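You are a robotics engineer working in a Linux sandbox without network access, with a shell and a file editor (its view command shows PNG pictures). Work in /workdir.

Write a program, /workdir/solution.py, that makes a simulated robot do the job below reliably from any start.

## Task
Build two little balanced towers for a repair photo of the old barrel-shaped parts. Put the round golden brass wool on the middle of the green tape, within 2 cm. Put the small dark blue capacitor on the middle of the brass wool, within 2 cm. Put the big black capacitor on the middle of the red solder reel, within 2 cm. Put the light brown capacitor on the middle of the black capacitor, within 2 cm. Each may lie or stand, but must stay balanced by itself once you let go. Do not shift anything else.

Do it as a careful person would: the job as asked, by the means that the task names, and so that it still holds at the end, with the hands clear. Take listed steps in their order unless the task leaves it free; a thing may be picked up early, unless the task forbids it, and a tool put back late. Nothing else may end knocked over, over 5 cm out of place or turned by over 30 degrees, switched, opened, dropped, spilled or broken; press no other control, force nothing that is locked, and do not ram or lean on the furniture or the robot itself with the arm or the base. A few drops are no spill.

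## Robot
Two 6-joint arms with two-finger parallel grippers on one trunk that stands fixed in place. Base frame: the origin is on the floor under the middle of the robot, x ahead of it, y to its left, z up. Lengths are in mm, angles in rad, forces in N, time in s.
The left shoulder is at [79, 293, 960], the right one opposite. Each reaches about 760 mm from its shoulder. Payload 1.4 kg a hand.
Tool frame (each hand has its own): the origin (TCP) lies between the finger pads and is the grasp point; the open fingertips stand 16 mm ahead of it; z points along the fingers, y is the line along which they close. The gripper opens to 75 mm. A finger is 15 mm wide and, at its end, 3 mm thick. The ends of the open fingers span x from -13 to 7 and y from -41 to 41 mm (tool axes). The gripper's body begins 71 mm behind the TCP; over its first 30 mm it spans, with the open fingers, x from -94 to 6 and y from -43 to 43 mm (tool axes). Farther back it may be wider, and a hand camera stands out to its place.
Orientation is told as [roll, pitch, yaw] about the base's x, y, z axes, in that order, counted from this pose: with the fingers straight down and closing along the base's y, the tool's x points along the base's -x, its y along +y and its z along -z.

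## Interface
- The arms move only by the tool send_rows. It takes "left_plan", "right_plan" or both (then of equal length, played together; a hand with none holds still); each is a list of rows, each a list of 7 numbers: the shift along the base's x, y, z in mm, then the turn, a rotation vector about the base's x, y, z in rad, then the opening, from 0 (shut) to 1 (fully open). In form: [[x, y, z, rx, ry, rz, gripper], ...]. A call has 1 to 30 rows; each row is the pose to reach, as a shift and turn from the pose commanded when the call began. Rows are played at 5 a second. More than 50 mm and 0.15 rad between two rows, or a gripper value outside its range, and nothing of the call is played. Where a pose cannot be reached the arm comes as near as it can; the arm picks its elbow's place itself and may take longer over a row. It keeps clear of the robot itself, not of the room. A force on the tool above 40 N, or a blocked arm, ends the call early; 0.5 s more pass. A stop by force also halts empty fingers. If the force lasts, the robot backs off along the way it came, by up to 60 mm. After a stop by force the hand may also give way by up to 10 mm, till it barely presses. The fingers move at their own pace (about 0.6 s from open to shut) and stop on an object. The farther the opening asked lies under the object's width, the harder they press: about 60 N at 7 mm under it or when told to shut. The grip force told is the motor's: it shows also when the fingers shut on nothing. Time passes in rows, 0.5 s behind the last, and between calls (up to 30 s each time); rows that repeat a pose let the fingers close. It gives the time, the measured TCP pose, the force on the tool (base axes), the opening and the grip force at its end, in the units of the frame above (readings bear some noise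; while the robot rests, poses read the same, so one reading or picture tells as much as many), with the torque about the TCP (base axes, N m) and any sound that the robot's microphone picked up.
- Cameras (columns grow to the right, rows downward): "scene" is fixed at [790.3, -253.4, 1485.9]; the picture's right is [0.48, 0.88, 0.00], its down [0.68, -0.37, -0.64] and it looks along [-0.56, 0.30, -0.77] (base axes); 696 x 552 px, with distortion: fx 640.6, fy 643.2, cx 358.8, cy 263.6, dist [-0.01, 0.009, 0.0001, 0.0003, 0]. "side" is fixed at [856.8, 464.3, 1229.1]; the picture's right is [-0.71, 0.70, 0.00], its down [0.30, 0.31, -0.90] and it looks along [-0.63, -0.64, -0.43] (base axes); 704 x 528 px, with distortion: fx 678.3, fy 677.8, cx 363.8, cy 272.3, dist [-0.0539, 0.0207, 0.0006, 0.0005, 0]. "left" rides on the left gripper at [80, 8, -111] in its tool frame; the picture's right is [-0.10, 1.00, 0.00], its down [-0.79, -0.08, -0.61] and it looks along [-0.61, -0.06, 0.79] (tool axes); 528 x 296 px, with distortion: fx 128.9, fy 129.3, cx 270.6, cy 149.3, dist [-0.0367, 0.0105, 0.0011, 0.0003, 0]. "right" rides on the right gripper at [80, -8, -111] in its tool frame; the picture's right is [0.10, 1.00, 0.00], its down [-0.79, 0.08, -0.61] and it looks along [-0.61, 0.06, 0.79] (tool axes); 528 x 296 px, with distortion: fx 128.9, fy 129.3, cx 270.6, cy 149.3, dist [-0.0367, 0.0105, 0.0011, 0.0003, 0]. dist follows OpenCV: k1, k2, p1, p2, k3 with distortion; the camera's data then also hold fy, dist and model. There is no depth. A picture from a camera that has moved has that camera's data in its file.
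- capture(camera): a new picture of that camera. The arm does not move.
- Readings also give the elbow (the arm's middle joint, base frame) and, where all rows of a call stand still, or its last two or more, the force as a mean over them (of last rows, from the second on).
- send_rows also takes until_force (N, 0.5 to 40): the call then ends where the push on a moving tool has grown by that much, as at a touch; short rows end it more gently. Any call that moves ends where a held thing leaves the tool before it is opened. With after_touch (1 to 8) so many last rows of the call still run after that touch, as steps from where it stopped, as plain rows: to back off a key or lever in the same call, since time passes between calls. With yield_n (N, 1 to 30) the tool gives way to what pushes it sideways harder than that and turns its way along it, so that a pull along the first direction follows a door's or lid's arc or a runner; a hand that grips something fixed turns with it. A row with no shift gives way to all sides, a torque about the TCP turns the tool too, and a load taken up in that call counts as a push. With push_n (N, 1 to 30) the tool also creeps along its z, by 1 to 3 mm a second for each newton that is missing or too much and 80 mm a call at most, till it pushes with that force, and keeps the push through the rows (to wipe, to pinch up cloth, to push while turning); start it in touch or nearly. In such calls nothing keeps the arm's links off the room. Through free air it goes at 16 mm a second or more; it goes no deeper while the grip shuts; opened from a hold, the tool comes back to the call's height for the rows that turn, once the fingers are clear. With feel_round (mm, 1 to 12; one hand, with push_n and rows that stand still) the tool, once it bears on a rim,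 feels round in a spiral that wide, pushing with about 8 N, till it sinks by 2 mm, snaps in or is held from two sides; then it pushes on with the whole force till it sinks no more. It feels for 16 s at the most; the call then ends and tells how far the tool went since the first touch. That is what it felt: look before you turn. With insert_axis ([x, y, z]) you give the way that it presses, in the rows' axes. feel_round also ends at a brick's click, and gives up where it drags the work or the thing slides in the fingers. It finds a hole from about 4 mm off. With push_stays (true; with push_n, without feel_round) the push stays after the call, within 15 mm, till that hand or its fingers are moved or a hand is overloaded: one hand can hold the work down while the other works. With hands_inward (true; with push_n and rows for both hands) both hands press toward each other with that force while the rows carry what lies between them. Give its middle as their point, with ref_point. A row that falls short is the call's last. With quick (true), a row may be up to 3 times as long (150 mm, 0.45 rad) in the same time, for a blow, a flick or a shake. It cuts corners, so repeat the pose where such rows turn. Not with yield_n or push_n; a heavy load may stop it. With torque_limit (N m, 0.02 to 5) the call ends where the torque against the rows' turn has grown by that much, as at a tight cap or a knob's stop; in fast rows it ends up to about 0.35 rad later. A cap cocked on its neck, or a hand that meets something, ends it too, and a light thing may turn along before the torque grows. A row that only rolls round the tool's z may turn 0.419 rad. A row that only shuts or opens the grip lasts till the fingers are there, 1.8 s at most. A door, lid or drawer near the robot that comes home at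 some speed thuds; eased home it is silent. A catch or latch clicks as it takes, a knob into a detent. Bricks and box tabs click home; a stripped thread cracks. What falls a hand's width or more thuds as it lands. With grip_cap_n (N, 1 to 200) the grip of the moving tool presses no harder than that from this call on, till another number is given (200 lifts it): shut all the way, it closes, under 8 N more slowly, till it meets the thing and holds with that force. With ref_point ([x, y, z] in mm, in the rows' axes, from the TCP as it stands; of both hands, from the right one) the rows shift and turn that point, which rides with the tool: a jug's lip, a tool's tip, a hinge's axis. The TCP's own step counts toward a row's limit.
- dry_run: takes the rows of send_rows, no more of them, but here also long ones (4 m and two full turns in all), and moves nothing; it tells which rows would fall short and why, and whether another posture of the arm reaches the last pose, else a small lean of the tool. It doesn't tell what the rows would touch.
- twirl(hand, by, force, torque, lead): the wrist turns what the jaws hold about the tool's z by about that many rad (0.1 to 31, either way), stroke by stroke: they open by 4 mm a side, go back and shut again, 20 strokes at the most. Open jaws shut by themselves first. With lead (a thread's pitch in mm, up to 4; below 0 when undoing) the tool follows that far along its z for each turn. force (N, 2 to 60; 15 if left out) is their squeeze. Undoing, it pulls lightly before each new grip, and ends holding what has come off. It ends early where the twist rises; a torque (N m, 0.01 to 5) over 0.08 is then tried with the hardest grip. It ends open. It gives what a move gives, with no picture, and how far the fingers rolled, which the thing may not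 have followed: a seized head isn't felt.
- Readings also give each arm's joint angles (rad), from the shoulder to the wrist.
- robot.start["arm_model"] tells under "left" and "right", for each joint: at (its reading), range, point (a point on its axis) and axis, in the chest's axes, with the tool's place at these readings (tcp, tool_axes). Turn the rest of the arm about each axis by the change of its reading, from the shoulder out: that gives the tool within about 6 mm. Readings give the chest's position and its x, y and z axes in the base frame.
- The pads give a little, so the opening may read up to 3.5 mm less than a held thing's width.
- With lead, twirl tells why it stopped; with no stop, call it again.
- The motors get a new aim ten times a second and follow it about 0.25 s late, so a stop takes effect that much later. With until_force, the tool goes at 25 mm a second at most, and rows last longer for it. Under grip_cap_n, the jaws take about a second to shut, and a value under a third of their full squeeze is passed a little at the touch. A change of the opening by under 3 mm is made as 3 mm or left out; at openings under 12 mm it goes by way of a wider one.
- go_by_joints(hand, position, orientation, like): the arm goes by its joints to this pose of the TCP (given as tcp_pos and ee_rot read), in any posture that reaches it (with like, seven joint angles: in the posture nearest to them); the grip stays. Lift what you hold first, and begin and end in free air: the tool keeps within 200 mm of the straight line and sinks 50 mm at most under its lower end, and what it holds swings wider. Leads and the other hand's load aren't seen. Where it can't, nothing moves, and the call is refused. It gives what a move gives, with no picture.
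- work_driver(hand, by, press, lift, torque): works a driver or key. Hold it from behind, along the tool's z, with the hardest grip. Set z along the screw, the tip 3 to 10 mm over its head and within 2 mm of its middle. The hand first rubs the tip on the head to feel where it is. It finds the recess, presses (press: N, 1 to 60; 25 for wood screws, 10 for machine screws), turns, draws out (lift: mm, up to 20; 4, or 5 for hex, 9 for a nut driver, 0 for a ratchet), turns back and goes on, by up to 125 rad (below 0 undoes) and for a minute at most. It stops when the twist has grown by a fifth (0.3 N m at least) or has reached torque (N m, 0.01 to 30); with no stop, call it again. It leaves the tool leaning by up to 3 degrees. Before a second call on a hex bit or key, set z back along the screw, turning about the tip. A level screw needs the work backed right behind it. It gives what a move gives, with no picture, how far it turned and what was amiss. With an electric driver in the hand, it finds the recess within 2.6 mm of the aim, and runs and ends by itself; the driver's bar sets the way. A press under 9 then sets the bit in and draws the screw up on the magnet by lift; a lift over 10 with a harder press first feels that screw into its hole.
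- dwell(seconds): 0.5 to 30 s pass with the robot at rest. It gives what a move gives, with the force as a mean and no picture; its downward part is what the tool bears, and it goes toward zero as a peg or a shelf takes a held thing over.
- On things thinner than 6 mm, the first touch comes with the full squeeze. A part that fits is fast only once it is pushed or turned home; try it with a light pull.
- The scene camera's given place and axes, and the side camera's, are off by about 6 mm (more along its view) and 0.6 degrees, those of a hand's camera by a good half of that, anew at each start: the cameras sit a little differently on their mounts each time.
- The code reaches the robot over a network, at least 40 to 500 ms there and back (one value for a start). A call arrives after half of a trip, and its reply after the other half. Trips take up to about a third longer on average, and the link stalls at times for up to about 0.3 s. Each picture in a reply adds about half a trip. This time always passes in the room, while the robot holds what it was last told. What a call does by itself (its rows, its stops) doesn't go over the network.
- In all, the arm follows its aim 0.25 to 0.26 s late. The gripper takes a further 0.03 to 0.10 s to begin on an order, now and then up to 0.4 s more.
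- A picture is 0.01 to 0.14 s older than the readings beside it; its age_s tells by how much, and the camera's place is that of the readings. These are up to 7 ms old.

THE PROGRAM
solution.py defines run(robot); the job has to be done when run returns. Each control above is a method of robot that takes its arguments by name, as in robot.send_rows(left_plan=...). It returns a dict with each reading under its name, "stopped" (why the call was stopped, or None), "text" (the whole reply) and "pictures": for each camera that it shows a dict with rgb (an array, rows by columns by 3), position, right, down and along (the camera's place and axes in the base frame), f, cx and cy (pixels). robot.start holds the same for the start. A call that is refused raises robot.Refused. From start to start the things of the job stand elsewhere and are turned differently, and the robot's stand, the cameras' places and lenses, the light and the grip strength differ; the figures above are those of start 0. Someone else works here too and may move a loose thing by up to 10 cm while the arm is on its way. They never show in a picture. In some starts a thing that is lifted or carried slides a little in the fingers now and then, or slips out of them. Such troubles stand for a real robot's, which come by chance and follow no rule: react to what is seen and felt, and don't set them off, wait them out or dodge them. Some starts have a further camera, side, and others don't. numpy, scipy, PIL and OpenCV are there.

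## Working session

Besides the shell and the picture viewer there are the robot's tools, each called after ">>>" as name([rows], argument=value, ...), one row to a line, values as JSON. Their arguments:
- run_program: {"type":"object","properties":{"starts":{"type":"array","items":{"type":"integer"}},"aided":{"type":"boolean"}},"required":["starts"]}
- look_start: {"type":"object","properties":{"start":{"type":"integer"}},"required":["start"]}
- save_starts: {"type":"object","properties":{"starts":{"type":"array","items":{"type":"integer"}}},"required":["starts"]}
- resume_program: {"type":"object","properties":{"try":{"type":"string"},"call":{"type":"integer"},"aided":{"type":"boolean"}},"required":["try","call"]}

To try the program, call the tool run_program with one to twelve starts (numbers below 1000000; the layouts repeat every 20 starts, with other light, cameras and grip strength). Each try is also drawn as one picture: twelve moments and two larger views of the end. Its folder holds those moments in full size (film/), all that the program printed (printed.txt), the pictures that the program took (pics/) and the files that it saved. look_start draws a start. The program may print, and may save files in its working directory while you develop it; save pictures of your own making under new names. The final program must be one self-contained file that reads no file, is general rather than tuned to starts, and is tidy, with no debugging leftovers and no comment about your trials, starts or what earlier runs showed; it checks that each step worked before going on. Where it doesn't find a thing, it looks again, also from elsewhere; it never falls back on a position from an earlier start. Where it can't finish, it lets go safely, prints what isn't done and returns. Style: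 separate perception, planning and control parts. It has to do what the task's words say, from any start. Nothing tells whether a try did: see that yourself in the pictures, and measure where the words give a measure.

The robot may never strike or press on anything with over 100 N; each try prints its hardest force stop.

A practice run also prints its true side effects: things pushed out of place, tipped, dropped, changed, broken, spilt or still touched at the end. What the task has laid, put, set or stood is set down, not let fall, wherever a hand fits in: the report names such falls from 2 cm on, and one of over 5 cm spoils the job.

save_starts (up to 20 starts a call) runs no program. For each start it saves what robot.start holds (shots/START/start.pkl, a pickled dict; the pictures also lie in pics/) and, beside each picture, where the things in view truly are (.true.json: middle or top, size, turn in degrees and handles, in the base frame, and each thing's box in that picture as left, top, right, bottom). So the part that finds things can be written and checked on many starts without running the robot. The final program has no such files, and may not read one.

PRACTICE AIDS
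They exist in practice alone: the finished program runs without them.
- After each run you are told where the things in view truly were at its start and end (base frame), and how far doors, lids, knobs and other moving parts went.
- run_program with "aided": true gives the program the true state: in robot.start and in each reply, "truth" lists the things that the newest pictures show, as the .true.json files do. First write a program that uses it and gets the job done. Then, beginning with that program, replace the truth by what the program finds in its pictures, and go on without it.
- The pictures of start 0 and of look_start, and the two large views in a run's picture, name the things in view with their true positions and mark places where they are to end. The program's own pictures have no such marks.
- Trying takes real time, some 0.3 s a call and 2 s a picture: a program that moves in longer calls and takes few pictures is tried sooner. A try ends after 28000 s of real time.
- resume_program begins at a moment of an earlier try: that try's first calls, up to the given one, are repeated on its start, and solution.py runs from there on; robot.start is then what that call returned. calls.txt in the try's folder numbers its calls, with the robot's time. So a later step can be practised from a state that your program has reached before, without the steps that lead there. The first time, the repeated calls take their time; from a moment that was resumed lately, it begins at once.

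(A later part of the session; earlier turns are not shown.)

View /workdir/runs/011_start3/film.png

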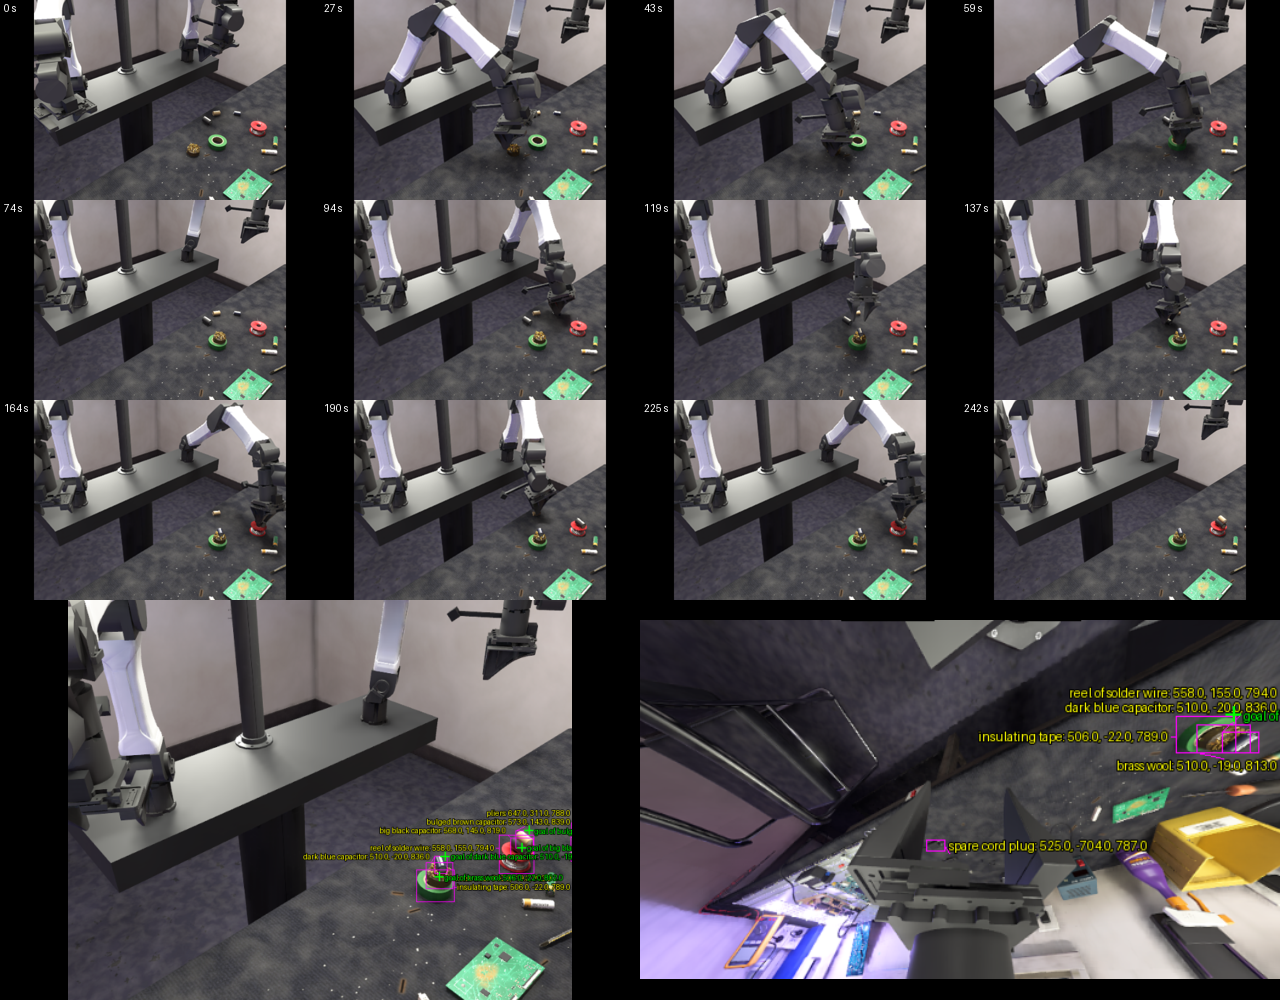

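>>> run_program(starts=[0,2,4,5,6,7,8,9], aided=true)

```text
start 0: the program ran to its end; ended at 324 s after 188 calls; force stops 0; side effects: none; picture: runs/012_start0/film.png
truly, at the start (base frame, mm): brass wool middle [407.0, -119.0, 794.0], turned -109.0 degrees; insulating tape middle [498.0, -146.0, 789.0], turned 173.0 degrees; dark blue capacitor middle [461.0, 140.0, 788.0], turned 165.0 degrees; big black capacitor middle [396.0, 77.0, 791.0], turned 25.0 degrees; reel of solder wire middle [510.0, -25.0, 794.0], turned 8.0 degrees; bulged brown capacitor middle [514.0, 119.0, 789.0], turned 108.0 degrees; pliers middle [647.0, 261.0, 788.0], turned -106.0 degrees; green penlight cell middle [640.0, 80.0, 787.0], turned -66.0 degrees; white penlight cell middle [648.0, 18.0, 787.0], turned -138.0 degrees; green timing board middle [680.0, -160.0, 785.0], turned -90.0 degrees; cement resistor middle [650.0, -270.0, 784.0], turned -20.0 degrees; flux brush middle [735.0, 250.0, 788.0], turned -77.0 degrees; cross screwdriver middle [725.0, 35.0, 795.0], turned -107.0 degrees
truly, at the end (base frame, mm): brass wool middle [503.0, -146.0, 813.0], turned -123.0 degrees; insulating tape middle [498.0, -146.0, 789.0], turned 173.0 degrees; dark blue capacitor middle [506.0, -150.0, 836.0], turned 130.0 degrees; big black capacitor middle [504.0, -33.0, 819.0], turned -41.0 degrees; reel of solder wire middle [510.0, -25.0, 794.0], turned 8.0 degrees; bulged brown capacitor middle [506.0, -34.0, 839.0], turned 138.0 degrees; dusting brush middle [637.0, 490.0, 788.0], turned -89.0 degrees
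truly, parts that move: test socket switch turns from -12 (shut) to 12 (open) degrees: 12 at the start, 12 to 12 on the way, 12 at the end; soldering station switch turns from -12 (shut) to 12 (open) degrees: -12 at the start, -12 to -12 on the way, -12 at the end; desk fan speed dial turns from 0 (shut) to 120 (open) degrees: 0 at the start, 0 to 0 on the way, 0 at the end; flux remover spray trigger turns from 0 (shut) to 20 (open) degrees: -0 at the start, -0 to -0 on the way, -0 at the end
Setback: the fingers do not get round the big black capacitor.

start 2: the program ran to its end; ended at 635 s after 368 calls; force stops 0; side effects: none; picture: runs/012_start2/film.png
truly, at the start (base frame, mm): brass wool middle [446.0, -199.0, 794.0], turned -176.0 degrees; insulating tape middle [560.0, -183.0, 789.0], turned -94.0 degrees; dark blue capacitor middle [540.0, 80.0, 788.0], turned 51.0 degrees; big black capacitor middle [512.0, 147.0, 791.0], turned 12.0 degrees; reel of solder wire middle [590.0, 166.0, 794.0], turned 173.0 degrees; bulged brown capacitor middle [417.0, 167.0, 789.0], turned 169.0 degrees; test socket switch middle [420.0, -750.0, 690.0], turned to 12.0 degrees (shut -12.0, open 12.0); green penlight cell middle [690.0, 80.0, 787.0], turned -66.0 degrees
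truly, at the end (base frame, mm): brass wool middle [562.0, -184.0, 813.0], turned 178.0 degrees; insulating tape middle [560.0, -183.0, 789.0], turned -94.0 degrees; dark blue capacitor middle [564.0, -183.0, 836.0], turned 9.0 degrees; big black capacitor middle [595.0, 175.0, 826.0], turned 80.0 degrees; reel of solder wire middle [590.0, 167.0, 794.0], turned 174.0 degrees; bulged brown capacitor middle [635.0, 92.0, 789.0], turned 104.0 degrees
truly, parts that move: test socket switch turns from -12 (shut) to 12 (open) degrees: 12 at the start, 12 to 12 on the way, 12 at the end; soldering station switch turns from -12 (shut) to 12 (open) degrees: -12 at the start, -12 to -12 on the way, -12 at the end; temperature dial turns from -120 (shut) to 120 (open) degrees: -120 at the start, -120 to -120 on the way, -120 at the end; desk fan speed dial turns from 0 (shut) to 120 (open) degrees: 0 at the start, 0 to 0 on the way, 0 at the end; top drawer chest drawer slides from 0 (shut) to 315 (open) mm: 0 at the start, 0 to 0 on the way, 0 at the end; desk fan vanes turns from 0 (shut) to 180 (open) degrees: 0 at the start, 0 to 0 on the way, 0 at the end
   recover wool right False
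Setback: the brass wool has been moved.
   recover wool scene True [ 496.6 -125.3  793.4] None roll -36 true [ 492.  -132.   791.7]
   recover reel left False
Setback: the light brown capacitor does not come to rest in its place.
   let go brown  held [-6.2 -0.8  3.4] call 230
   recover black scene False
   recover black side False
   recover black scene False
   recover black side False
   recover black left True [545.7 179.5 796.2] None roll 45 true [557.2 185.6 798. ]
   recover brown scene True [634.4  94.1 794.2] None roll 0 true [635.  92. 789.]
   recover black scene False
   recover black side False
   recover black scene False
   recover black side False
Setback: no grasp brings the light brown capacitor to its place.
   recover black scene False
Setback: no grasp brings the light brown capacitor to its place.
   recover black scene False
Setback: no grasp brings the light brown capacitor to its place.
   recover black scene False
Setback: no grasp brings the light brown capacitor to its place.
   recover black scene False
Setback: no grasp brings the light brown capacitor to its place.
   recover black scene False
NOT DONE: the light brown capacitor on the middle of the big black capacitor.

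start 4: the program ran to its end; ended at 199 s after 141 calls; force stops 0; side effects: none; picture: runs/012_start4/film.png
truly, at the start (base frame, mm): brass wool middle [487.0, -172.0, 794.0], turned -3.0 degrees; insulating tape middle [615.0, -135.0, 789.0], turned -30.0 degrees; dark blue capacitor middle [534.0, -104.0, 788.0], turned 21.0 degrees; big black capacitor middle [426.0, 158.0, 791.0], turned 63.0 degrees; reel of solder wire middle [562.0, 162.0, 794.0], turned -144.0 degrees; bulged brown capacitor middle [456.0, 84.0, 789.0], turned 103.0 degrees; green penlight cell middle [690.0, 80.0, 787.0], turned -66.0 degrees; white penlight cell middle [698.0, 18.0, 787.0], turned -138.0 degrees; pliers middle [697.0, 261.0, 788.0], turned -106.0 degrees
truly, at the end (base frame, mm): brass wool middle [615.0, -134.0, 813.0], turned -4.0 degrees; insulating tape middle [615.0, -135.0, 789.0], turned -30.0 degrees; dark blue capacitor middle [615.0, -135.0, 836.0], turned 20.0 degrees; big black capacitor middle [569.0, 174.0, 819.0], turned -11.0 degrees; reel of solder wire middle [562.0, 162.0, 794.0], turned -143.0 degrees; bulged brown capacitor middle [569.0, 175.0, 839.0], turned 169.0 degrees
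truly, parts that move: soldering station switch turns from -12 (shut) to 12 (open) degrees: -12 at the start, -12 to -12 on the way, -12 at the end; flux remover spray trigger turns from 0 (shut) to 20 (open) degrees: -0 at the start, -0 to -0 on the way, -0 at the end; desk fan speed dial turns from 0 (shut) to 120 (open) degrees: 0 at the start, 0 to 0 on the way, 0 at the end; desk fan vanes turns from 0 (shut) to 180 (open) degrees: 0 at the start, 0 to 0 on the way, 0 at the end

start 5: the program ran to its end; ended at 208 s after 137 calls; force stops 0; side effects: none; picture: runs/012_start5/film.png
truly, at the start (base frame, mm): brass wool middle [335.0, -189.0, 794.0], turned 133.0 degrees; insulating tape middle [487.0, -28.0, 789.0], turned -77.0 degrees; dark blue capacitor middle [395.0, 72.0, 788.0], turned -67.0 degrees; big black capacitor middle [388.0, 187.0, 791.0], turned -60.0 degrees; reel of solder wire middle [468.0, 72.0, 794.0], turned -83.0 degrees; bulged brown capacitor middle [310.0, -32.0, 789.0], turned 80.0 degrees; green penlight cell middle [590.0, 80.0, 787.0], turned -66.0 degrees; pliers middle [597.0, 261.0, 788.0], turned -106.0 degrees; white penlight cell middle [598.0, 18.0, 787.0], turned -138.0 degrees; cement resistor middle [600.0, -270.0, 784.0], turned -20.0 degrees; test socket switch middle [320.0, -750.0, 690.0], turned to 12.0 degrees (shut -12.0, open 12.0); spare cord plug middle [475.0, -754.0, 787.0], turned -90.0 degrees; soldering iron cord middle [663.0, -421.0, 786.0]; cross screwdriver middle [675.0, 35.0, 795.0], turned -107.0 degrees; flux brush middle [685.0, 250.0, 788.0], turned -77.0 degrees; brass spring middle [357.0, -852.0, 805.0], turned 118.0 degrees
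truly, at the end (base frame, mm): brass wool middle [485.0, -29.0, 813.0], turned 144.0 degrees; insulating tape middle [487.0, -28.0, 789.0], turned -77.0 degrees; dark blue capacitor middle [485.0, -29.0, 836.0], turned -41.0 degrees; big black capacitor middle [519.0, 57.0, 819.0], turned -31.0 degrees; reel of solder wire middle [527.0, 51.0, 794.0], turned -77.0 degrees; bulged brown capacitor middle [518.0, 60.0, 839.0], turned 149.0 degrees; pliers middle [597.0, 261.0, 788.0], turned -106.0 degrees; cement resistor middle [600.0, -270.0, 784.0], turned -20.0 degrees; spare cord plug middle [475.0, -754.0, 787.0], turned -90.0 degrees; soldering iron cord middle [663.0, -421.0, 786.0]
truly, parts that move: test socket switch turns from -12 (shut) to 12 (open) degrees: 12 at the start, 12 to 12 on the way, 12 at the end; desk fan speed dial turns from 0 (shut) to 120 (open) degrees: 0 at the start, 0 to 0 on the way, 0 at the end; flux remover spray trigger turns from 0 (shut) to 20 (open) degrees: -0 at the start, -0 to -0 on the way, -0 at the end; desk fan vanes turns from 0 (shut) to 180 (open) degrees: 0 at the start, 0 to 0 on the way, 0 at the end
   recover reel scene True [519.4  56.5 795.2] None roll -97 true [517.3  59.5 794. ]

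start 6: the program ran to its end; ended at 235 s after 152 calls; force stops 0; side effects: none; picture: runs/012_start6/film.png
truly, at the start (base frame, mm): brass wool middle [505.0, -189.0, 794.0], turned 87.0 degrees; insulating tape middle [598.0, -92.0, 789.0], turned -90.0 degrees; dark blue capacitor middle [512.0, -26.0, 788.0], turned -79.0 degrees; big black capacitor middle [570.0, 98.0, 791.0], turned 166.0 degrees; reel of solder wire middle [573.0, -1.0, 794.0], turned -93.0 degrees; bulged brown capacitor middle [502.0, -91.0, 789.0], turned -146.0 degrees; green penlight cell middle [690.0, 30.0, 787.0], turned -66.0 degrees; pliers middle [697.0, 211.0, 788.0], turned -106.0 degrees; white penlight cell middle [698.0, -32.0, 787.0], turned -138.0 degrees
truly, at the end (base frame, mm): brass wool middle [599.0, -91.0, 813.0], turned 96.0 degrees; insulating tape middle [598.0, -92.0, 789.0], turned -90.0 degrees; dark blue capacitor middle [605.0, -90.0, 836.0], turned -160.0 degrees; big black capacitor middle [567.0, 8.0, 819.0], turned -176.0 degrees; reel of solder wire middle [572.0, 0.0, 794.0], turned -91.0 degrees; bulged brown capacitor middle [568.0, 9.0, 839.0], turned -178.0 degrees
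truly, parts that move: desk fan speed dial turns from 0 (shut) to 120 (open) degrees: 0 at the start, 0 to 0 on the way, 0 at the end; flux remover spray trigger turns from 0 (shut) to 20 (open) degrees: -0 at the start, -0 to -0 on the way, -0 at the end

start 7: the program ran to its end; ended at 241 s after 176 calls; force stops 0; side effects: none; picture: runs/012_start7/film.png
truly, at the start (base frame, mm): brass wool middle [444.0, -186.0, 794.0], turned -20.0 degrees; insulating tape middle [539.0, -57.0, 789.0], turned -84.0 degrees; dark blue capacitor middle [567.0, -129.0, 788.0], turned -99.0 degrees; big black capacitor middle [504.0, 24.0, 791.0], turned 106.0 degrees; reel of solder wire middle [582.0, 58.0, 794.0], turned -2.0 degrees; bulged brown capacitor middle [448.0, -114.0, 789.0], turned -62.0 degrees; cement resistor middle [700.0, -270.0, 784.0], turned -20.0 degrees; green timing board middle [730.0, -160.0, 785.0], turned -90.0 degrees; white penlight cell middle [698.0, 18.0, 787.0], turned -138.0 degrees
truly, at the end (base frame, mm): brass wool middle [540.0, -55.0, 813.0], turned -9.0 degrees; insulating tape middle [539.0, -57.0, 789.0], turned -84.0 degrees; dark blue capacitor middle [544.0, -53.0, 836.0], turned -151.0 degrees; big black capacitor middle [580.0, 48.0, 819.0], turned 150.0 degrees; reel of solder wire middle [582.0, 58.0, 794.0], turned -3.0 degrees; bulged brown capacitor middle [584.0, 47.0, 839.0], turned -31.0 degrees
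truly, parts that move: desk fan speed dial turns from 0 (shut) to 120 (open) degrees: 0 at the start, 0 to 0 on the way, 0 at the end; soldering station switch turns from -12 (shut) to 12 (open) degrees: -12 at the start, -12 to -12 on the way, -12 at the end; temperature dial turns from -120 (shut) to 120 (open) degrees: -120 at the start, -120 to -120 on the way, -120 at the end; flux remover spray trigger turns from 0 (shut) to 20 (open) degrees: -0 at the start, -0 to -0 on the way, -0 at the end; desk fan vanes turns from 0 (shut) to 180 (open) degrees: 0 at the start, 0 to 0 on the way, 0 at the end

start 8: the program ran to its end; ended at 341 s after 199 calls; force stops 0; side effects: none; picture: runs/012_start8/film.png
truly, at the start (base frame, mm): brass wool middle [425.0, -102.0, 794.0], turned -144.0 degrees; insulating tape middle [462.0, -202.0, 789.0], turned -23.0 degrees; dark blue capacitor middle [507.0, 75.0, 788.0], turned -28.0 degrees; big black capacitor middle [489.0, 152.0, 791.0], turned -112.0 degrees; reel of solder wire middle [540.0, -26.0, 794.0], turned -102.0 degrees; bulged brown capacitor middle [426.0, -38.0, 789.0], turned -8.0 degrees; green penlight cell middle [640.0, 30.0, 787.0], turned -66.0 degrees; pliers middle [647.0, 211.0, 788.0], turned -106.0 degrees; white penlight cell middle [648.0, -32.0, 787.0], turned -138.0 degrees; green timing board middle [680.0, -210.0, 785.0], turned -90.0 degrees; cement resistor middle [650.0, -320.0, 784.0], turned -20.0 degrees
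truly, at the end (base frame, mm): brass wool middle [466.0, -202.0, 813.0], turned -147.0 degrees; insulating tape middle [462.0, -202.0, 789.0], turned -23.0 degrees; dark blue capacitor middle [469.0, -201.0, 836.0], turned 10.0 degrees; big black capacitor middle [537.0, -17.0, 819.0], turned 149.0 degrees; reel of solder wire middle [539.0, -26.0, 794.0], turned -102.0 degrees; bulged brown capacitor middle [540.0, -18.0, 839.0], turned -30.0 degrees; cement resistor middle [650.0, -320.0, 784.0], turned -20.0 degrees
truly, parts that move: soldering station switch turns from -12 (shut) to 12 (open) degrees: -12 at the start, -12 to -12 on the way, -12 at the end; desk fan speed dial turns from 0 (shut) to 120 (open) degrees: 0 at the start, 0 to 0 on the way, 0 at the end; desk fan vanes turns from 0 (shut) to 180 (open) degrees: 0 at the start, 0 to 0 on the way, 0 at the end
   recover wool right True [ 400.9 -144.5  796.3] None roll 23 true [ 403.  -148.   791.7]
Setback: the brass wool has been moved.
   let go blue  held [-1.2  0.6  9.9] call 85

start 9: the program ran to its end; ended at 236 s after 161 calls; force stops 0; side effects: none; picture: runs/012_start9/film.png
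truly, at the start (base frame, mm): brass wool middle [469.0, -185.0, 794.0], turned -54.0 degrees; insulating tape middle [513.0, -61.0, 789.0], turned -92.0 degrees; dark blue capacitor middle [489.0, 126.0, 788.0], turned 136.0 degrees; big black capacitor middle [465.0, 180.0, 791.0], turned 5.0 degrees; reel of solder wire middle [541.0, 49.0, 794.0], turned -69.0 degrees; bulged brown capacitor middle [379.0, 159.0, 789.0], turned -84.0 degrees; green penlight cell middle [640.0, 80.0, 787.0], turned -66.0 degrees; pliers middle [647.0, 261.0, 788.0], turned -106.0 degrees; white penlight cell middle [648.0, 18.0, 787.0], turned -138.0 degrees
truly, at the end (base frame, mm): brass wool middle [513.0, -63.0, 813.0], turned -43.0 degrees; insulating tape middle [513.0, -61.0, 789.0], turned -92.0 degrees; dark blue capacitor middle [515.0, -66.0, 836.0], turned 139.0 degrees; big black capacitor middle [532.0, 54.0, 819.0], turned -31.0 degrees; reel of solder wire middle [541.0, 49.0, 794.0], turned -69.0 degrees; bulged brown capacitor middle [538.0, 51.0, 839.0], turned -31.0 degrees; dusting brush middle [637.0, 490.0, 788.0], turned -89.0 degrees
truly, parts that move: test socket switch turns from -12 (shut) to 12 (open) degrees: 12 at the start, 12 to 12 on the way, 12 at the end; soldering station switch turns from -12 (shut) to 12 (open) degrees: -12 at the start, -12 to -12 on the way, -12 at the end; desk fan speed dial turns from 0 (shut) to 120 (open) degrees: 0 at the start, 0 to 0 on the way, 0 at the end; desk fan vanes turns from 0 (shut) to 180 (open) degrees: 0 at the start, 0 to 0 on the way, 0 at the end
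```

```bash
cd /workdir; for d in runs/012_*; do echo "== $d $(grep cpu $d/verb.txt)"; grep -E "^(   let go|   grasp off)" $d/verb.txt | paste - - | cut -c1-170; done; awk '/PLAN black reel/{f=1} f{print} /Setback: the light/{if(f) exit}' runs/012_start2/verb.txt | grep -v "^      \(tape\|wool\|blue\)" | cut -c1-200 | sed -n '30,175p'
```

```text
== runs/012_start0 cpu 64
   grasp off [ 0.4 -0.4 -2.1] push -0.7	   let go wool est [ 5.2 -1.4 -0.8] true [ 6.  -1.  -0.3] tilt 0 held [ 0.3 -0.5 12.3] call 33
   grasp off [0.7 0.1 0.3] push 2.0	   let go blue est [ 2.  -1.2 -2.6] true [ 4.1 -0.9  0.3] tilt 0 held [ 0.4  0.2 12.9] call 77
   grasp off [-1.3  6.4 -0.3] push 3.5	   grasp off [-0.1 -0.1  0.7] push 2.1
   let go black est [2.5 1.4 0.1] true [4.6 2.1 0. ] tilt 0 held [-0.8  0.6  8.3] call 130	   grasp off [ 0.1 -1.6  1.4] push 3.5
   let go brown est [ 0.9 -0.3  3.8] true [0.2 0.6 0. ] tilt 0 held [0.1 0.  9.1] call 184	
== runs/012_start2 cpu 272
   grasp off [-1.7 -0.9 -0.9] push -0.5	   let go wool est [ 0.8 -1.1 -1.4] true [ 1.8 -1.3 -0.3] tilt 0 held [ 1.6 -0.4 11.5] call 45
   grasp off [ 1.1 -0.3  1.3] push 2.6	   let go blue est [ 2.7  1.1 -0.6] true [3.8 0.6 0.3] tilt 0 held [ 0.2 -0.6 12.5] call 86
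   grasp off [-1.7  1.3  1.3] push 2.0	   let go black est [ 1.  -0.3 -1.7] true [1.5 0.7 0. ] tilt 0 held [0.5 0.8 6.9] call 119
   grasp off [0.9 0.3 3.1] push 3.3	   let go brown  held [-6.2 -0.8  3.4] call 230
   grasp off [ 1.5  0.3 -0.1] push 2.2	   let go black est [5.7 0.1 3.8] true [18.9 -0.4  7. ] tilt 90 held [-3.6 -0.3  5.5] call 278
   grasp off [-1.9  0.4  2.4] push 3.1	   let go brown est [-3.9  1.  -0.7] true [ 52.7 -77.5 -57. ] tilt 90 held [ 6.7  0.  15.3] call 346
== runs/012_start4 cpu 53
   grasp off [-1.3  0.5 -2.3] push -0.4	   let go wool est [-0.1  0.6 -5.7] true [ 0.   0.  -0.3] tilt 0 held [ 4.  -0.2 14.2] call 37
   grasp off [-1.1 -0.3 -0.2] push 2.4	   let go blue est [ 1.8 -1.1  1.2] true [ 2.3 -1.3  0.3] tilt 0 held [ 1.3 -0.4 11. ] call 69
   grasp off [0.9 0.6 0.8] push 2.5	   let go black est [ 1.5 -0.7  1.2] true [ 4.9  0.3 -0. ] tilt 0 held [-1.8  0.2  7.8] call 100
   grasp off [-0.7 -0.3  1.5] push 2.6	   let go brown est [0.5 1.  0.2] true [-2.2  1.   0. ] tilt 0 held [1.7 0.1 8.7] call 137
== runs/012_start5 cpu 52
   grasp off [ 0.5 -0.4 -1.2] push 0.4	   let go wool est [-1.3  0.2  0.3] true [-2.2  0.1 -0.3] tilt 0 held [-1.1  0.  12.8] call 31
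   grasp off [-4.6 -1.2  1.7] push 2.1	   let go blue est [-0.4  0.9 -0.3] true [ 1.7 -0.   0.3] tilt 0 held [3.3 0.2 9.1] call 63
   grasp off [-0.7  0.4  0.8] push 2.3	   let go black est [ 0.4 -1.7  1.3] true [ 4.7 -1.4  0. ] tilt 0 held [0.5 0.3 6.3] call 93
   grasp off [1.3 1.  0.9] push 2.8	   let go brown est [ 0.9  1.2 -0.7] true [-4.4  2.1  0. ] tilt 0 held [ 2.5 -0.   9.8] call 133
== runs/012_start6 cpu 59
   grasp off [ 0.  -0.2 -2.2] push 0.1	   let go wool est [2.7 0.5 0.4] true [ 1.3  0.6 -0.3] tilt 0 held [ 1.2 -0.1 16.3] call 34
   grasp off [0.7 1.7 1. ] push 3.6	   let go blue est [ 4.8 -0.3 -1.8] true [ 4.3 -1.1  0.3] tilt 0 held [ 0.1 -0.2 15.5] call 73
   grasp off [ 0.6 -0.7  0.1] push 2.2	   let go black est [ 5.2 -1.9 -1.8] true [-0.1 -1.9  0. ] tilt 0 held [1.8 0.7 8.8] call 114
   grasp off [ 3.2 -0.8  0.3] push 2.1	   let go brown est [ 0.8 -0.3 -0.7] true [ 3.  0. -0.] tilt 0 held [ 0.3 -0.1 14.1] call 148
== runs/012_start7 cpu 57
   grasp off [ 0.1  0.5 -1.6] push 0.2	   let go wool est [ 2.7  1.1 -2.4] true [ 1.9  1.2 -0.3] tilt 0 held [-0.7 -0.5 13.9] call 40
   grasp off [1.5 1.4 1.4] push 2.1	   let go blue est [ 2.7  0.4 -0.5] true [4.1 0.1 0.3] tilt 0 held [-2.6 -0.5 11.4] call 84
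   grasp off [-3.7 -2.7  1.1] push 2.3	   let go black est [ 5.5  1.2 -1. ] true [5.7 2.2 0. ] tilt 0 held [2.7 0.2 6.2] call 129
   grasp off [-3.9 -0.1  0.9] push 3.0	   let go brown est [ 2.9  1.2 -2.3] true [5.9 1.2 0. ] tilt 0 held [2.5 0.  8.3] call 172
== runs/012_start8 cpu 69
   grasp off [ 1.1 -1.1 -2. ] push 0.4	   let go wool est [ 1.1  0.  -0.8] true [ 3.9 -0.7 -0.3] tilt 0 held [-2.7 -0.8 11.2] call 44
   grasp off [ 0.9 -0.3  1.1] push 2.8	   let go blue  held [-1.2  0.6  9.9] call 85
   grasp off [-0.8 -1.3 -0.1] push 2.8	   let go blue est [ 4.2 -0.3 -1.4] true [4.8 0.5 0.3] tilt 0 held [-0.8 -0.7 11.6] call 126
   grasp off [ 0.7  0.3 -0.2] push 2.3	   let go black est [ 1.8 -2.1 -0.2] true [ 1.3 -1.3  0. ] tilt 0 held [-2.3  0.3  9.4] call 158
   grasp off [ 1.6 -0.7  2. ] push 3.2	   let go brown est [ -0.1   0.2 -11.1] true [5.1 0.6 0. ] tilt 0 held [ 4.6 -0.1 14.8] call 195
== runs/012_start9 cpu 62
   grasp off [-0.3 -0.1 -1.2] push 0.6	   let go wool est [ 1.2  0.2 -2.8] true [-0.9  0.5 -0.3] tilt 0 held [ 1.7 -0.7 12.6] call 41
   grasp off [-0.7 -0.3  0.7] push 3.9	   let go blue est [ 6.8 -1.3  0.5] true [ 1.  -1.6  0.3] tilt 0 held [ 2.2  0.2 12.8] call 87
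   grasp off [-3.4  0.7  0.4] push 2.9	   let go black est [ 1.7 -0.   0.8] true [ 4.6 -1.   0. ] tilt 0 held [4.  0.5 6.1] call 122
   grasp off [-0.9 -1.6  1.3] push 3.2	   let go brown est [2.1 0.5 0.2] true [4.7 0.4 0. ] tilt 0 held [-0.2  0.2  9.7] call 157
#102 l 3 [0. 0. 0.] [0. 0. 0.] -> [508.9 140.5 801.9] F [-4.8, 2.2, 3.0] w 21.6 
#103 capture left
      reel  sc 0.17 sur  1.1 nz 21.6 [ 0.7 -0.3  7.9] [-0.2 -0.9] sd [0.7 0.5 7. ]
      brown sc 0.75 sur  0.5 nz 12.9 [ 0.2 -0.1  1.9] [-1.1 -1.5  2.8] sd [0.  0.  0.1]
      black sc 0.92 sur  1.9 nz  5.2 [0.9 0.5 2.4] [0.1 0.3 0.8] sd [0.2 0.1 1.5]
   seen ['black', 'brown'] err [-1.1  8.6  0.4 -2.8  2.6  4.2] held [0.3 0.5 6.2] lean 26 
#104 l 5 [-17.8  -4.3  37.8] [0. 0. 0.] -> [491.6 136.7 827.9] F [4.7, -2.3, -1.4] w 21.6 
#105 l 6 [89.  33.4 34.3] [ -0.3  -0.8 -22.8] -> [578.1 169.3 869.6] F [-12.6, 2.4, -0.9] w 21.6 
#106 capture left
      reel  sc 0.75 sur  2.0 nz 16.4 [1.2 2.9 1.3] [-0.2 -3.3] sd [0.1 0.2 1. ]
      black sc 0.75 sur  0.1 nz 12.6 [-0.1  0.   3.2] [ 0.2 -0.5 -1.3] sd [0.2 0.1 0.9]
   seen ['black', 'blue', 'reel', 'tape', 'wool'] err [-2.8  6.3 -0.4 -3.7  3.9  3.7] held [0.2 0.5 6.2] lean 26 est [-19.3  -4.2  38.7] true [-19.   -3.8  39. ] tilt 2
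#107 l 3 [ 19.8   0.7 -19.1] [ 1.9  0.5 -0.3] -> [597.8 169.3 851.3] F [-13.5, 3.4, -1.2] w 21.6 
#108 capture left
      reel  sc 0.66 sur  1.5 nz 15.6 [0.2 0.7 0.4] [-0.7 -2.6] sd [0.1 0.2 0.8]
      black sc 0.90 sur  1.7 nz  7.4 [ 0.5 -0.3  4.3] [0.2 0.4 2.6] sd [0.1 0.1 0.7]
   seen ['black', 'blue', 'reel', 'tape', 'wool'] err [-3.5  6.2 -0.8 -3.8  3.6  3.7] held [0.3 0.6 6.4] lean 26 est [-0.6 -0.8 19.7] true [ 0.9 -1.4 21. ] tilt 1
#109 l 2 [  0.    0.  -12.1] [0. 0. 0.] -> [599.8 167.9 843.6] F [-6.9, 0.8, 1.2] w 21.6 
#110 l 1 [-1.3  2.  -4.4] [0. 0. 0.] -> [598.  170.2 836.8] F [2.3, -1.9, 2.5] w 21.6 
#111 capture left
      reel  sc 0.56 sur  0.6 nz 17.0 [ 0.2  0.3 -1.8] [-0.1  1.7] sd [0.1 0.2 0.9]
      black sc 0.84 sur  1.2 nz  6.0 [ 0.4 -0.4  2.7] [0.1 0.8 2.7] sd [0.1 0.1 0.8]
   seen ['black', 'blue', 'reel', 'tape', 'wool'] err [-3.4  5.9 -1.3 -3.9  3.6  3.7] held [0.4 0.7 6.8] lean 26 est [-0.3  0.1  4.2] true [ 0.7 -0.4  6. ] tilt 1
#112 l 3 [-0. -0. -2.] [0. 0. 0.] -> [598.5 170.3 835.9] F [0.5, -0.6, 1.0] w 21.6 
#113 l 3 [-0. -0. -2.] [0. 0. 0.] -> [598.5 170.1 834.2] F [-0.5, 0.3, 1.3] w 21.6 
#114 l 3 [-0. -0. -2.] [0. 0. 0.] -> [598.3 170.6 831.9] F [1.5, -0.2, 1.4] w 21.6 
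#115 l 3 [-0. -0. -2.] [0. 0. 0.] -> [599.  170.4 831.1] F [-0.3, 0.6, 1.7] w 21.6 
#116 l 3 [-0. -0. -2.] [0. 0. 0.] -> [599.3 170.4 830.8] F [1.7, -0.9, 4.1] w 21.6 
#117 capture left
      reel  sc 0.48 sur  0.6 nz 20.1 [-0.2 -0.4  0.9] [-1.1  1.8] sd [0.1 0.2 0.8]
      black sc 0.73 sur  0.1 nz  6.4 [ 0.1 -0.1  0.6] [0.1 1.4 1.6] sd [0.1 0.1 0.6]
   seen ['black', 'blue', 'reel', 'tape', 'wool'] err [-3.3  6.  -0.9 -3.8  3.8  3.6] held [0.5 0.8 6.9] lean 26 est [ 1.   0.6 -1.5] true [1.5 0.7 0. ] tilt 1
#118 l 3 [0. 0. 0.] [0. 0. 0.] -> [599.1 169.5 830.6] F [-1.8, -0.3, 1.7] w 39.4 
   let go black est [ 1.  -0.3 -1.7] true [1.5 0.7 0. ] tilt 0 held [0.5 0.8 6.9] call 119
#119 l 5 [-19.5   4.2  40.4] [0. 0. 0.] -> [579.9 174.6 855.9] F [9.6, -3.1, -0.7] w 39.6 
#120 capture left
      reel  sc 0.34 sur  2.1 nz 18.5 [ 0.5  0.2 -4.9] [-1.4  3.5] sd [0.2 0.3 1.8]
      black sc 0.81 sur  0.5 nz  5.6 [ 1.9 -0.8 -1.1] [-0.1  1.4  1.8] sd [0.1 0.1 0.7]
      black sc 0.81 sur  0.3 nz  5.6 [ 1.9 -0.8 -1.2] [-0.1  1.4  1.9] sd [0.1 0.1 0.7]
      black sc 0.42 sur  3.9 nz 12.9 [-4.   2.1  8.9] [ 1.1 -0.3 11.6] sd [0.4 0.5 3.9]
      black sc 0.03 sur  5.3 nz 10.7 [ 2.5 -0.8 -1.7] [ -0.    2.2 -14. ] sd [0.2 0.2 1.1]
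      black sc 0.83 sur  0.3 nz  5.6 [ 1.9 -0.8 -1.8] [-0.1 -1.7 -1.8] sd [0.1 0.1 0.7]
   laid black est [ 0.1  1.5 -0.5] true [ 1.7 -0.2  0. ] tilt 0 roll 0 known True
#121 l 1 [ 0.  0. 24.] [0. 0. 0.] -> [574.5 175.6 873.3] F [-0.4, 0.3, -2.6] w 39.6 
#122 l 13 [-306.5  264.1  119.9] [-4.8 25.4 44.2] -> [ 273.7  441.6 1003.5] F [-1.4, -1.4, -2.3] w 39.6 
#123 capture scene
      reel  sc 0.65 sur  3.2 nz 30.7 [ 0.2 -0.4  0.9] [3.  3.8] sd [0.2 0.3 3.9]
      brown sc 0.87 sur  0.4 nz 10.6 [ 0.1  0.  -1.6] [ 0.1 -0.2 -3.8] sd [0.1 0.1 5. ]
      black sc 0.70 sur  8.3 nz 31.4 [ -0.1   2.9 -41.2] [ 2.9 -6.3 -9.5] sd [ 0.3  0.4 13.1]
      black sc 0.70 sur  4.7 nz 31.6 [ -0.3   3.1 -36. ] [  2.6  -5.7 -12.7] sd [ 0.3  0.4 11.3]
      black sc 0.14 sur  2.4 nz 28.2 [ -0.2   3.1 -47.7] [ 6.7 -3.2  1.1] sd [ 0.3  0.3 10.9]
      black sc 0.43 sur  4.8 nz 34.4 [  5.1  -1.3 -34. ] [ -2.7  -3.8 -11.3] sd [ 0.5  0.5 12.3]
      black sc 0.70 sur  5.2 nz 31.1 [  0.3   3.5 -75.6] [4.  8.7 7.2] sd [ 0.3  0.4 15. ]
   seen ['black', 'blue', 'brown', 'reel', 'tape', 'wool'] 
SURVEY {'tape': '[-0.4  6.8  5.6]', 'reel': '[-4.  3.  6.]', 'wool': '[-0.2  6.3  5.5]', 'brown': '[-0.7  3.6  5.4]', 'black': '[-3.6  3.4  5.2]', 'blue': '[-1.   6.1  5.4]'} bench 785.4
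PLAN brown black ('left', 'cost 0.6 lean 30 head -10', 'black') call 124
#124 l 10 [ 107.1 -265.3 -147.7] [  3.4 -30.3 -41.1] -> [380.5 176.  861.7] F [0.8, 0.7, 3.3] w 35.6 
#125 capture left
      reel  sc 0.61 sur  2.0 nz 12.2 [-3.2  8.2 -0.1] [ 2.4 -2.2] sd [0.5 0.4 3.1]
      brown sc 0.76 sur  2.4 nz 10.9 [-1.3  0.2 12.3] [-0.6  5.4  1.3] sd [0.3 0.2 5.2]
      brown sc 0.78 sur  2.0 nz 10.7 [-1.3  0.2 14.4] [-0.6  5.5  0.9] sd [0.2 0.2 4.8]
      brown sc 0.70 sur  2.6 nz 10.7 [-1.5  0.3 13.2] [-4.3  4.1 -5.6] sd [0.2 0.2 4.2]
      brown sc 0.68 sur  2.4 nz 11.4 [-1.1  0.2 15.1] [3.4 4.6 3.6] sd [0.3 0.3 5. ]
      brown sc 0.76 sur  1.9 nz 17.5 [-1.1  0.3 13.8] [-0.1 -5.7  0.2] sd [0.3 0.2 3.9]
      black sc 0.89 sur  2.2 nz  9.9 [ 1.6 -0.8 -6.2] [-1.2  0.5  0. ] sd [0.5 0.4 4.9]
   seen ['black', 'brown', 'reel', 'tape', 'wool'] err [-0.3  5.8 -1.9 -3.7  3.   3.4] 
#126 l 2 [12.4 -7.6  0. ] [ 3.1  0.4 -1.9] -> [390.2 168.7 858.1] F [-3.8, 2.1, -0.6] w 35.6 
#127 l 3 [  2.7  -0.5 -21.8] [ 0.  0. -0.] -> [395.4 166.8 839.7] F [-0.2, 1.1, 2.0] w 35.6 
#128 capture left
      brown sc 0.75 sur  1.4 nz 14.2 [-0.2 -0.1  9.3] [0.1 4.4 1.7] sd [0.2 0.2 4. ]
   seen ['brown', 'tape', 'wool'] err [-0.2  6.  -1.7 -3.7  3.   3.6] 
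#129 l 3 [  7.8  -0.5 -21.8] [ 0.  0. -0.] -> [402.8 165.4 817.2] F [-0.4, -0.5, 2.7] w 35.6 
#130 capture left
      brown sc 0.67 sur  1.5 nz 15.9 [ 0.7 -0.5  5. ] [0.5 2.8 1.6] sd [0.3 0.2 3.7]
   seen ['brown', 'tape', 'wool'] err [-1.   5.3 -1.1 -3.7  3.   3.3] 
#131 l 2 [  7.1   0.5 -10.4] [0. 0. 0.] -> [404.8 169.2 802.3] F [-3.1, 0.7, 1.2] w 35.6 
#132 l 1 [ 5.1 -3.3  4.5] [-0. -0.  0.] -> [414.  164.4 809.3] F [-3.7, 1.9, -0.1] w 35.6 
#133 l 1 [-4.1  1.5 -2.5] [0. 0. 0.] -> [412.4 164.9 808. ] F [0.8, -0.2, 1.3] w 35.6 
#134 l 1 [-2.6  0.5 -1.2] [0. 0. 0.] -> [408.8 166.6 805.1] F [3.4, -3.3, -1.4] w 35.6 
#135 l 3 [-0. -0. -2.] [0. 0. 0.] -> [408.1 166.1 804.2] F [0.8, -0.2, 0.4] w 35.6 
#136 l 3 [ 0.  0. -2.] [0. 0. 0.] -> [409.7 165.9 804.2] F [0.5, -0.6, 1.6] w 35.6 
#137 l 3 [ 0.  0. -2.] [0. 0. 0.] -> [409.6 165.6 802.6] F [0.2, -0.4, 2.1] w 35.6 
#138 l 3 [ 0.  0. -2.] [0. 0. 0.] -> [409.9 165.6 802. ] F [-1.0, 1.0, 4.7] w 35.5 
   grasp off [0.9 0.3 3.1] push 3.3
#139 l 3 [0. 0. 0.] [0. 0. 0.] -> [410.7 165.1 801.9] F [-2.8, 1.4, 2.6] w 17.5 
#140 capture left
      brown sc 0.28 sur  1.1 nz 18.9 [ 0.5 -1.1 11.8] [-1.5  1.9  0.7] sd [0.6 0.5 7. ]
   seen ['tape', 'wool'] err [-0.9  5.6 -1.1 -3.7  3.1  3.5] held [-2.5  0.   8.7] lean 30 
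#141 l 5 [-20.9   4.   36.2] [0. 0. 0.] -> [387.7 170.2 829.9] F [-0.2, 1.8, -1.4] w 17.5 
#142 l 10 [188.1   5.   53. ] [-0.1 -0.7 -0.5] -> [574.1 174.5 889.1] F [0.0, 0.5, 1.1] w 17.5 
#143 capture left
      reel  sc 0.67 sur  1.6 nz 15.6 [0.5 2.2 0.7] [-1.1 -4.1] sd [0.1 0.2 0.9]
      brown sc 0.20 sur  0.2 nz 18.4 [-0.1 -0.6  0.4] [1.3 2.9 4.6] sd [0.6 0.5 6.5]
      black sc 0.86 sur  2.6 nz  7.1 [-0.4 -1.1 -1. ] [-1.1  1.8 -1.1] sd [0.1 0.1 0.7]
   seen ['black', 'blue', 'reel', 'tape', 'wool'] err [-3.2  5.  -0.7 -3.7  3.5  3.6] held [-2.5  0.   8.7] lean 30 est [-21.9  -1.7  38.2] true [-22.2  -0.7  36. ] tilt 1
#144 l 3 [ 21.8  -2.3 -17.9] [-0.  0. -0.] -> [595.6 172.1 871.6] F [-9.5, 1.9, -0.5] w 17.5 
#145 capture left
      reel  sc 0.61 sur  1.8 nz 15.1 [ 0.3  0.7 -0.1] [-0.6 -3.2] sd [0.1 0.1 0.7]
      brown sc 0.49 sur  6.0 nz 18.7 [-0.7  4.5 -3.4] [ 5.5 -6.9  5.2] sd [0.3 0.4 4.1]
      black sc 0.82 sur  2.0 nz  7.1 [-0.1 -0.8 -0.8] [-1.   1.5 -0.7] sd [0.1 0.1 0.6]
   seen ['black', 'blue', 'brown', 'reel', 'tape', 'wool'] err [-4.2  4.9 -0.2 -3.7  3.6  3.6] held [-5.2 -0.5  5.3] lean 31 est [-0.5 -1.  25.6] true [-1.   0.2 18. ] tilt 1
#146 l 2 [  0.2   1.  -17.1] [-0.  0.  0.] -> [596.9 172.7 858.5] F [-7.0, 0.9, 1.6] w 17.5 
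#147 l 1 [ 0.  0. -4.] [-0.  0.  0.] -> [597.5 172.4 853.9] F [-0.1, -0.2, 0.9] w 17.5 
#148 capture left
      reel  sc 0.53 sur  2.1 nz 19.2 [-0.4  0.2 -0.3] [-0.8 -4.6] sd [0.1 0.2 0.7]
      brown sc 0.06 sur  6.6 nz 21.5 [ 0.3  3.2 -5.4] [4.4 3.6 0.1] sd [0.4 0.6 4.8]
      black sc 0.46 sur  1.4 nz 10.9 [-0.1 -0.8 -1.3] [-0.6  1.4  1. ] sd [0.2 0.4 1.1]
   seen ['black', 'blue', 'reel', 'tape', 'wool'] err [-3.8  5.2 -0.1 -3.6  3.9  3.7] held [-5.2 -0.5  5.3] lean 31 est [ 1.7 -0.   8. ] true [0.8 1.5 1. ] tilt 1
#149 l 3 [ 0.  0. -2.] [0. 0. 0.] -> [598.  172.4 853.2] F [-0.9, -1.1, 2.0] w 17.5 
#150 l 3 [-0. -0. -2.] [0. 0. 0.] -> [599.2 172.1 853.2] F [2.3, -1.4, 3.3] w 17.5 
#151 l 3 [ 0.  0. -2.] [0. 0. 0.] -> [600.8 171.7 852.9] F [-0.7, 0.8, 5.6] w 17.5 
#152 capture left
      reel  sc 0.56 sur  2.3 nz 16.2 [-0.5  0.1 -1.2] [-1.1 -4.9] sd [0.1 0.2 0.7]
      brown sc 0.44 sur  5.7 nz 20.9 [ 0.   3.7 -2.6] [4.6 0.9 3.6] sd [0.3 0.6 5.5]
      black sc 0.40 sur  2.1 nz 12.1 [ 0.3 -0.7  2.2] [-0.   5.4  4.8] sd [0.3 0.6 1.5]
   seen ['black', 'blue', 'brown', 'reel', 'tape', 'wool'] err [-3.9  5.5  0.1 -3.7  3.9  3.5] held [-6.9 -0.5  2.4] lean 31 est [ 4.8  0.  10.7] true [ 1.9  0.7 -0. ] tilt 2
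#153 l 3 [-12.7   2.4  21.4] [0. 0. 0.] -> [585.4 175.5 854.2] F [6.8, -2.8, -1.2] w 17.5 
#154 l 2 [-7.4  0.3 19.6] [-0.  -1.2  0.5] -> [576.4 176.7 874.4] F [9.7, -2.7, -0.5] w 17.5 
#155 capture left
      reel  sc 0.58 sur  3.8 nz 17.0 [-0.9  1.  -0.1] [-0.8 -4.2] sd [0.2 0.2 1. ]
      brown sc 0.47 sur  2.7 nz 20.7 [-0.7 -1.4  2.6] [ 5.8 -4.5  0.1] sd [0.3 0.3 4.5]
      black sc 0.83 sur 38.0 nz  9.0 [-0.5 -3.6 -2. ] [0.8 4.8 1.7] sd [0.1 0.2 0.7]
   seen ['blue', 'brown', 'reel', 'tape', 'wool'] err [-4.2  6.6 -0.1 -3.5  4.2  4. ] held [-6.2 -0.7  3.5] lean 31 est [-20.4   1.7  30.5] true [-15.8   3.7  20. ] tilt 1
#156 l 3 [ 19.8  -5.2 -10.1] [-0. -0. -0.] -> [594.7 172.3 874.1] F [-8.1, 2.5, 0.5] w 17.5 
#157 l 1 [ 1.6 -0.3 -9.8] [-0.  0. -0.] -> [595.8 171.6 865.1] F [-4.3, 1.3, 0.3] w 17.5 
#158 capture left
      reel  sc 0.50 sur  3.4 nz 15.9 [-0.9  0.1 -1.1] [-0.3 -5. ] sd [0.1 0.2 0.8]
      brown sc 0.48 sur  0.7 nz 19.3 [-0.4 -0.1  0.4] [ 5.4 -4.4 -2.3] sd [0.3 0.3 4.3]
      black sc 0.83 sur 25.9 nz  6.6 [-0.3 -2.7 -4.5] [0.8 1.9 1.4] sd [0.1 0.1 0.5]
   seen ['black', 'blue', 'brown', 'reel', 'tape', 'wool'] err [-3.9  7.2  0.7 -3.5  4.5  3.9] held [-6.1 -0.8  3.6] lean 31 est [-0.2  0.7 22. ] true [ 4.7  2.2 12. ] tilt 1
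#159 l 2 [  0.    0.  -13.5] [-0. -0. -0.] -> [599.4 171.1 856.5] F [-0.4, -0.1, 2.8] w 17.5 
#160 l 1 [-3.5 -0.1  0. ] [-0.  0. -0.] -> [597.8 170.4 853.9] F [6.1, -1.8, 2.2] w 17.5 
#161 l 1 [-2.   0.4 -2.3] [-0.  0. -0.] -> [597.7 170.4 853.9] F [6.8, -1.2, 3.6] w 17.5 
#162 capture left
      reel  sc 0.48 sur  3.9 nz 21.0 [-0.7  0.6 -1.6] [-0.7 -5.8] sd [0.2 0.2 0.8]
      brown sc 0.44 sur  1.7 nz 21.0 [-0.4  1.1 -3.4] [ 5.9 -0.1 -0.7] sd [0.4 0.4 5.3]
      black sc 0.55 sur  7.9 nz 13.1 [-0.1 -1.7 -6.1] [0.3 0.4 2.8] sd [0.2 0.4 1.4]
   seen ['black', 'blue', 'brown', 'reel', 'tape', 'wool'] err [-4.   7.9  0.9 -3.3  4.7  3.9] held [-6.6 -0.8  2.8] lean 31 est [ 1.8  0.4 12.1] true [6.7 2.6 1. ] tilt 3
#163 l 3 [-0. -0. -2.] [0. 0. 0.] -> [598.2 170.5 853.7] F [4.5, -1.7, 3.6] w 17.5 
#164 l 3 [-0. -0. -2.] [0. 0. 0.] -> [598.6 170.5 853.7] F [5.2, -1.4, 4.2] w 17.5 
#165 l 3 [-0. -0. -2.] [0. 0. 0.] -> [599.1 170.4 853.6] F [4.2, -0.8, 3.4] w 17.5 
#166 l 3 [-0. -0. -2.] [0. 0. 0.] -> [599.5 170.1 853.3] F [4.6, -1.0, 3.9] w 17.5 
#167 l 3 [-0. -0. -2.] [0. 0. 0.] -> [599.9 169.9 853.2] F [2.8, 0.4, 4.7] w 17.5 
#168 l 3 [-0. -0. -2.] [0. 0. 0.] -> [601.4 169.5 853.2] F [4.5, -0.7, 5.0] w 17.5 
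#169 capture left
      reel  sc 0.52 sur  0.9 nz 18.8 [ 0.  -0.4 -1.5] [-0.1 -3. ] sd [0.1 0.2 0.6]
```

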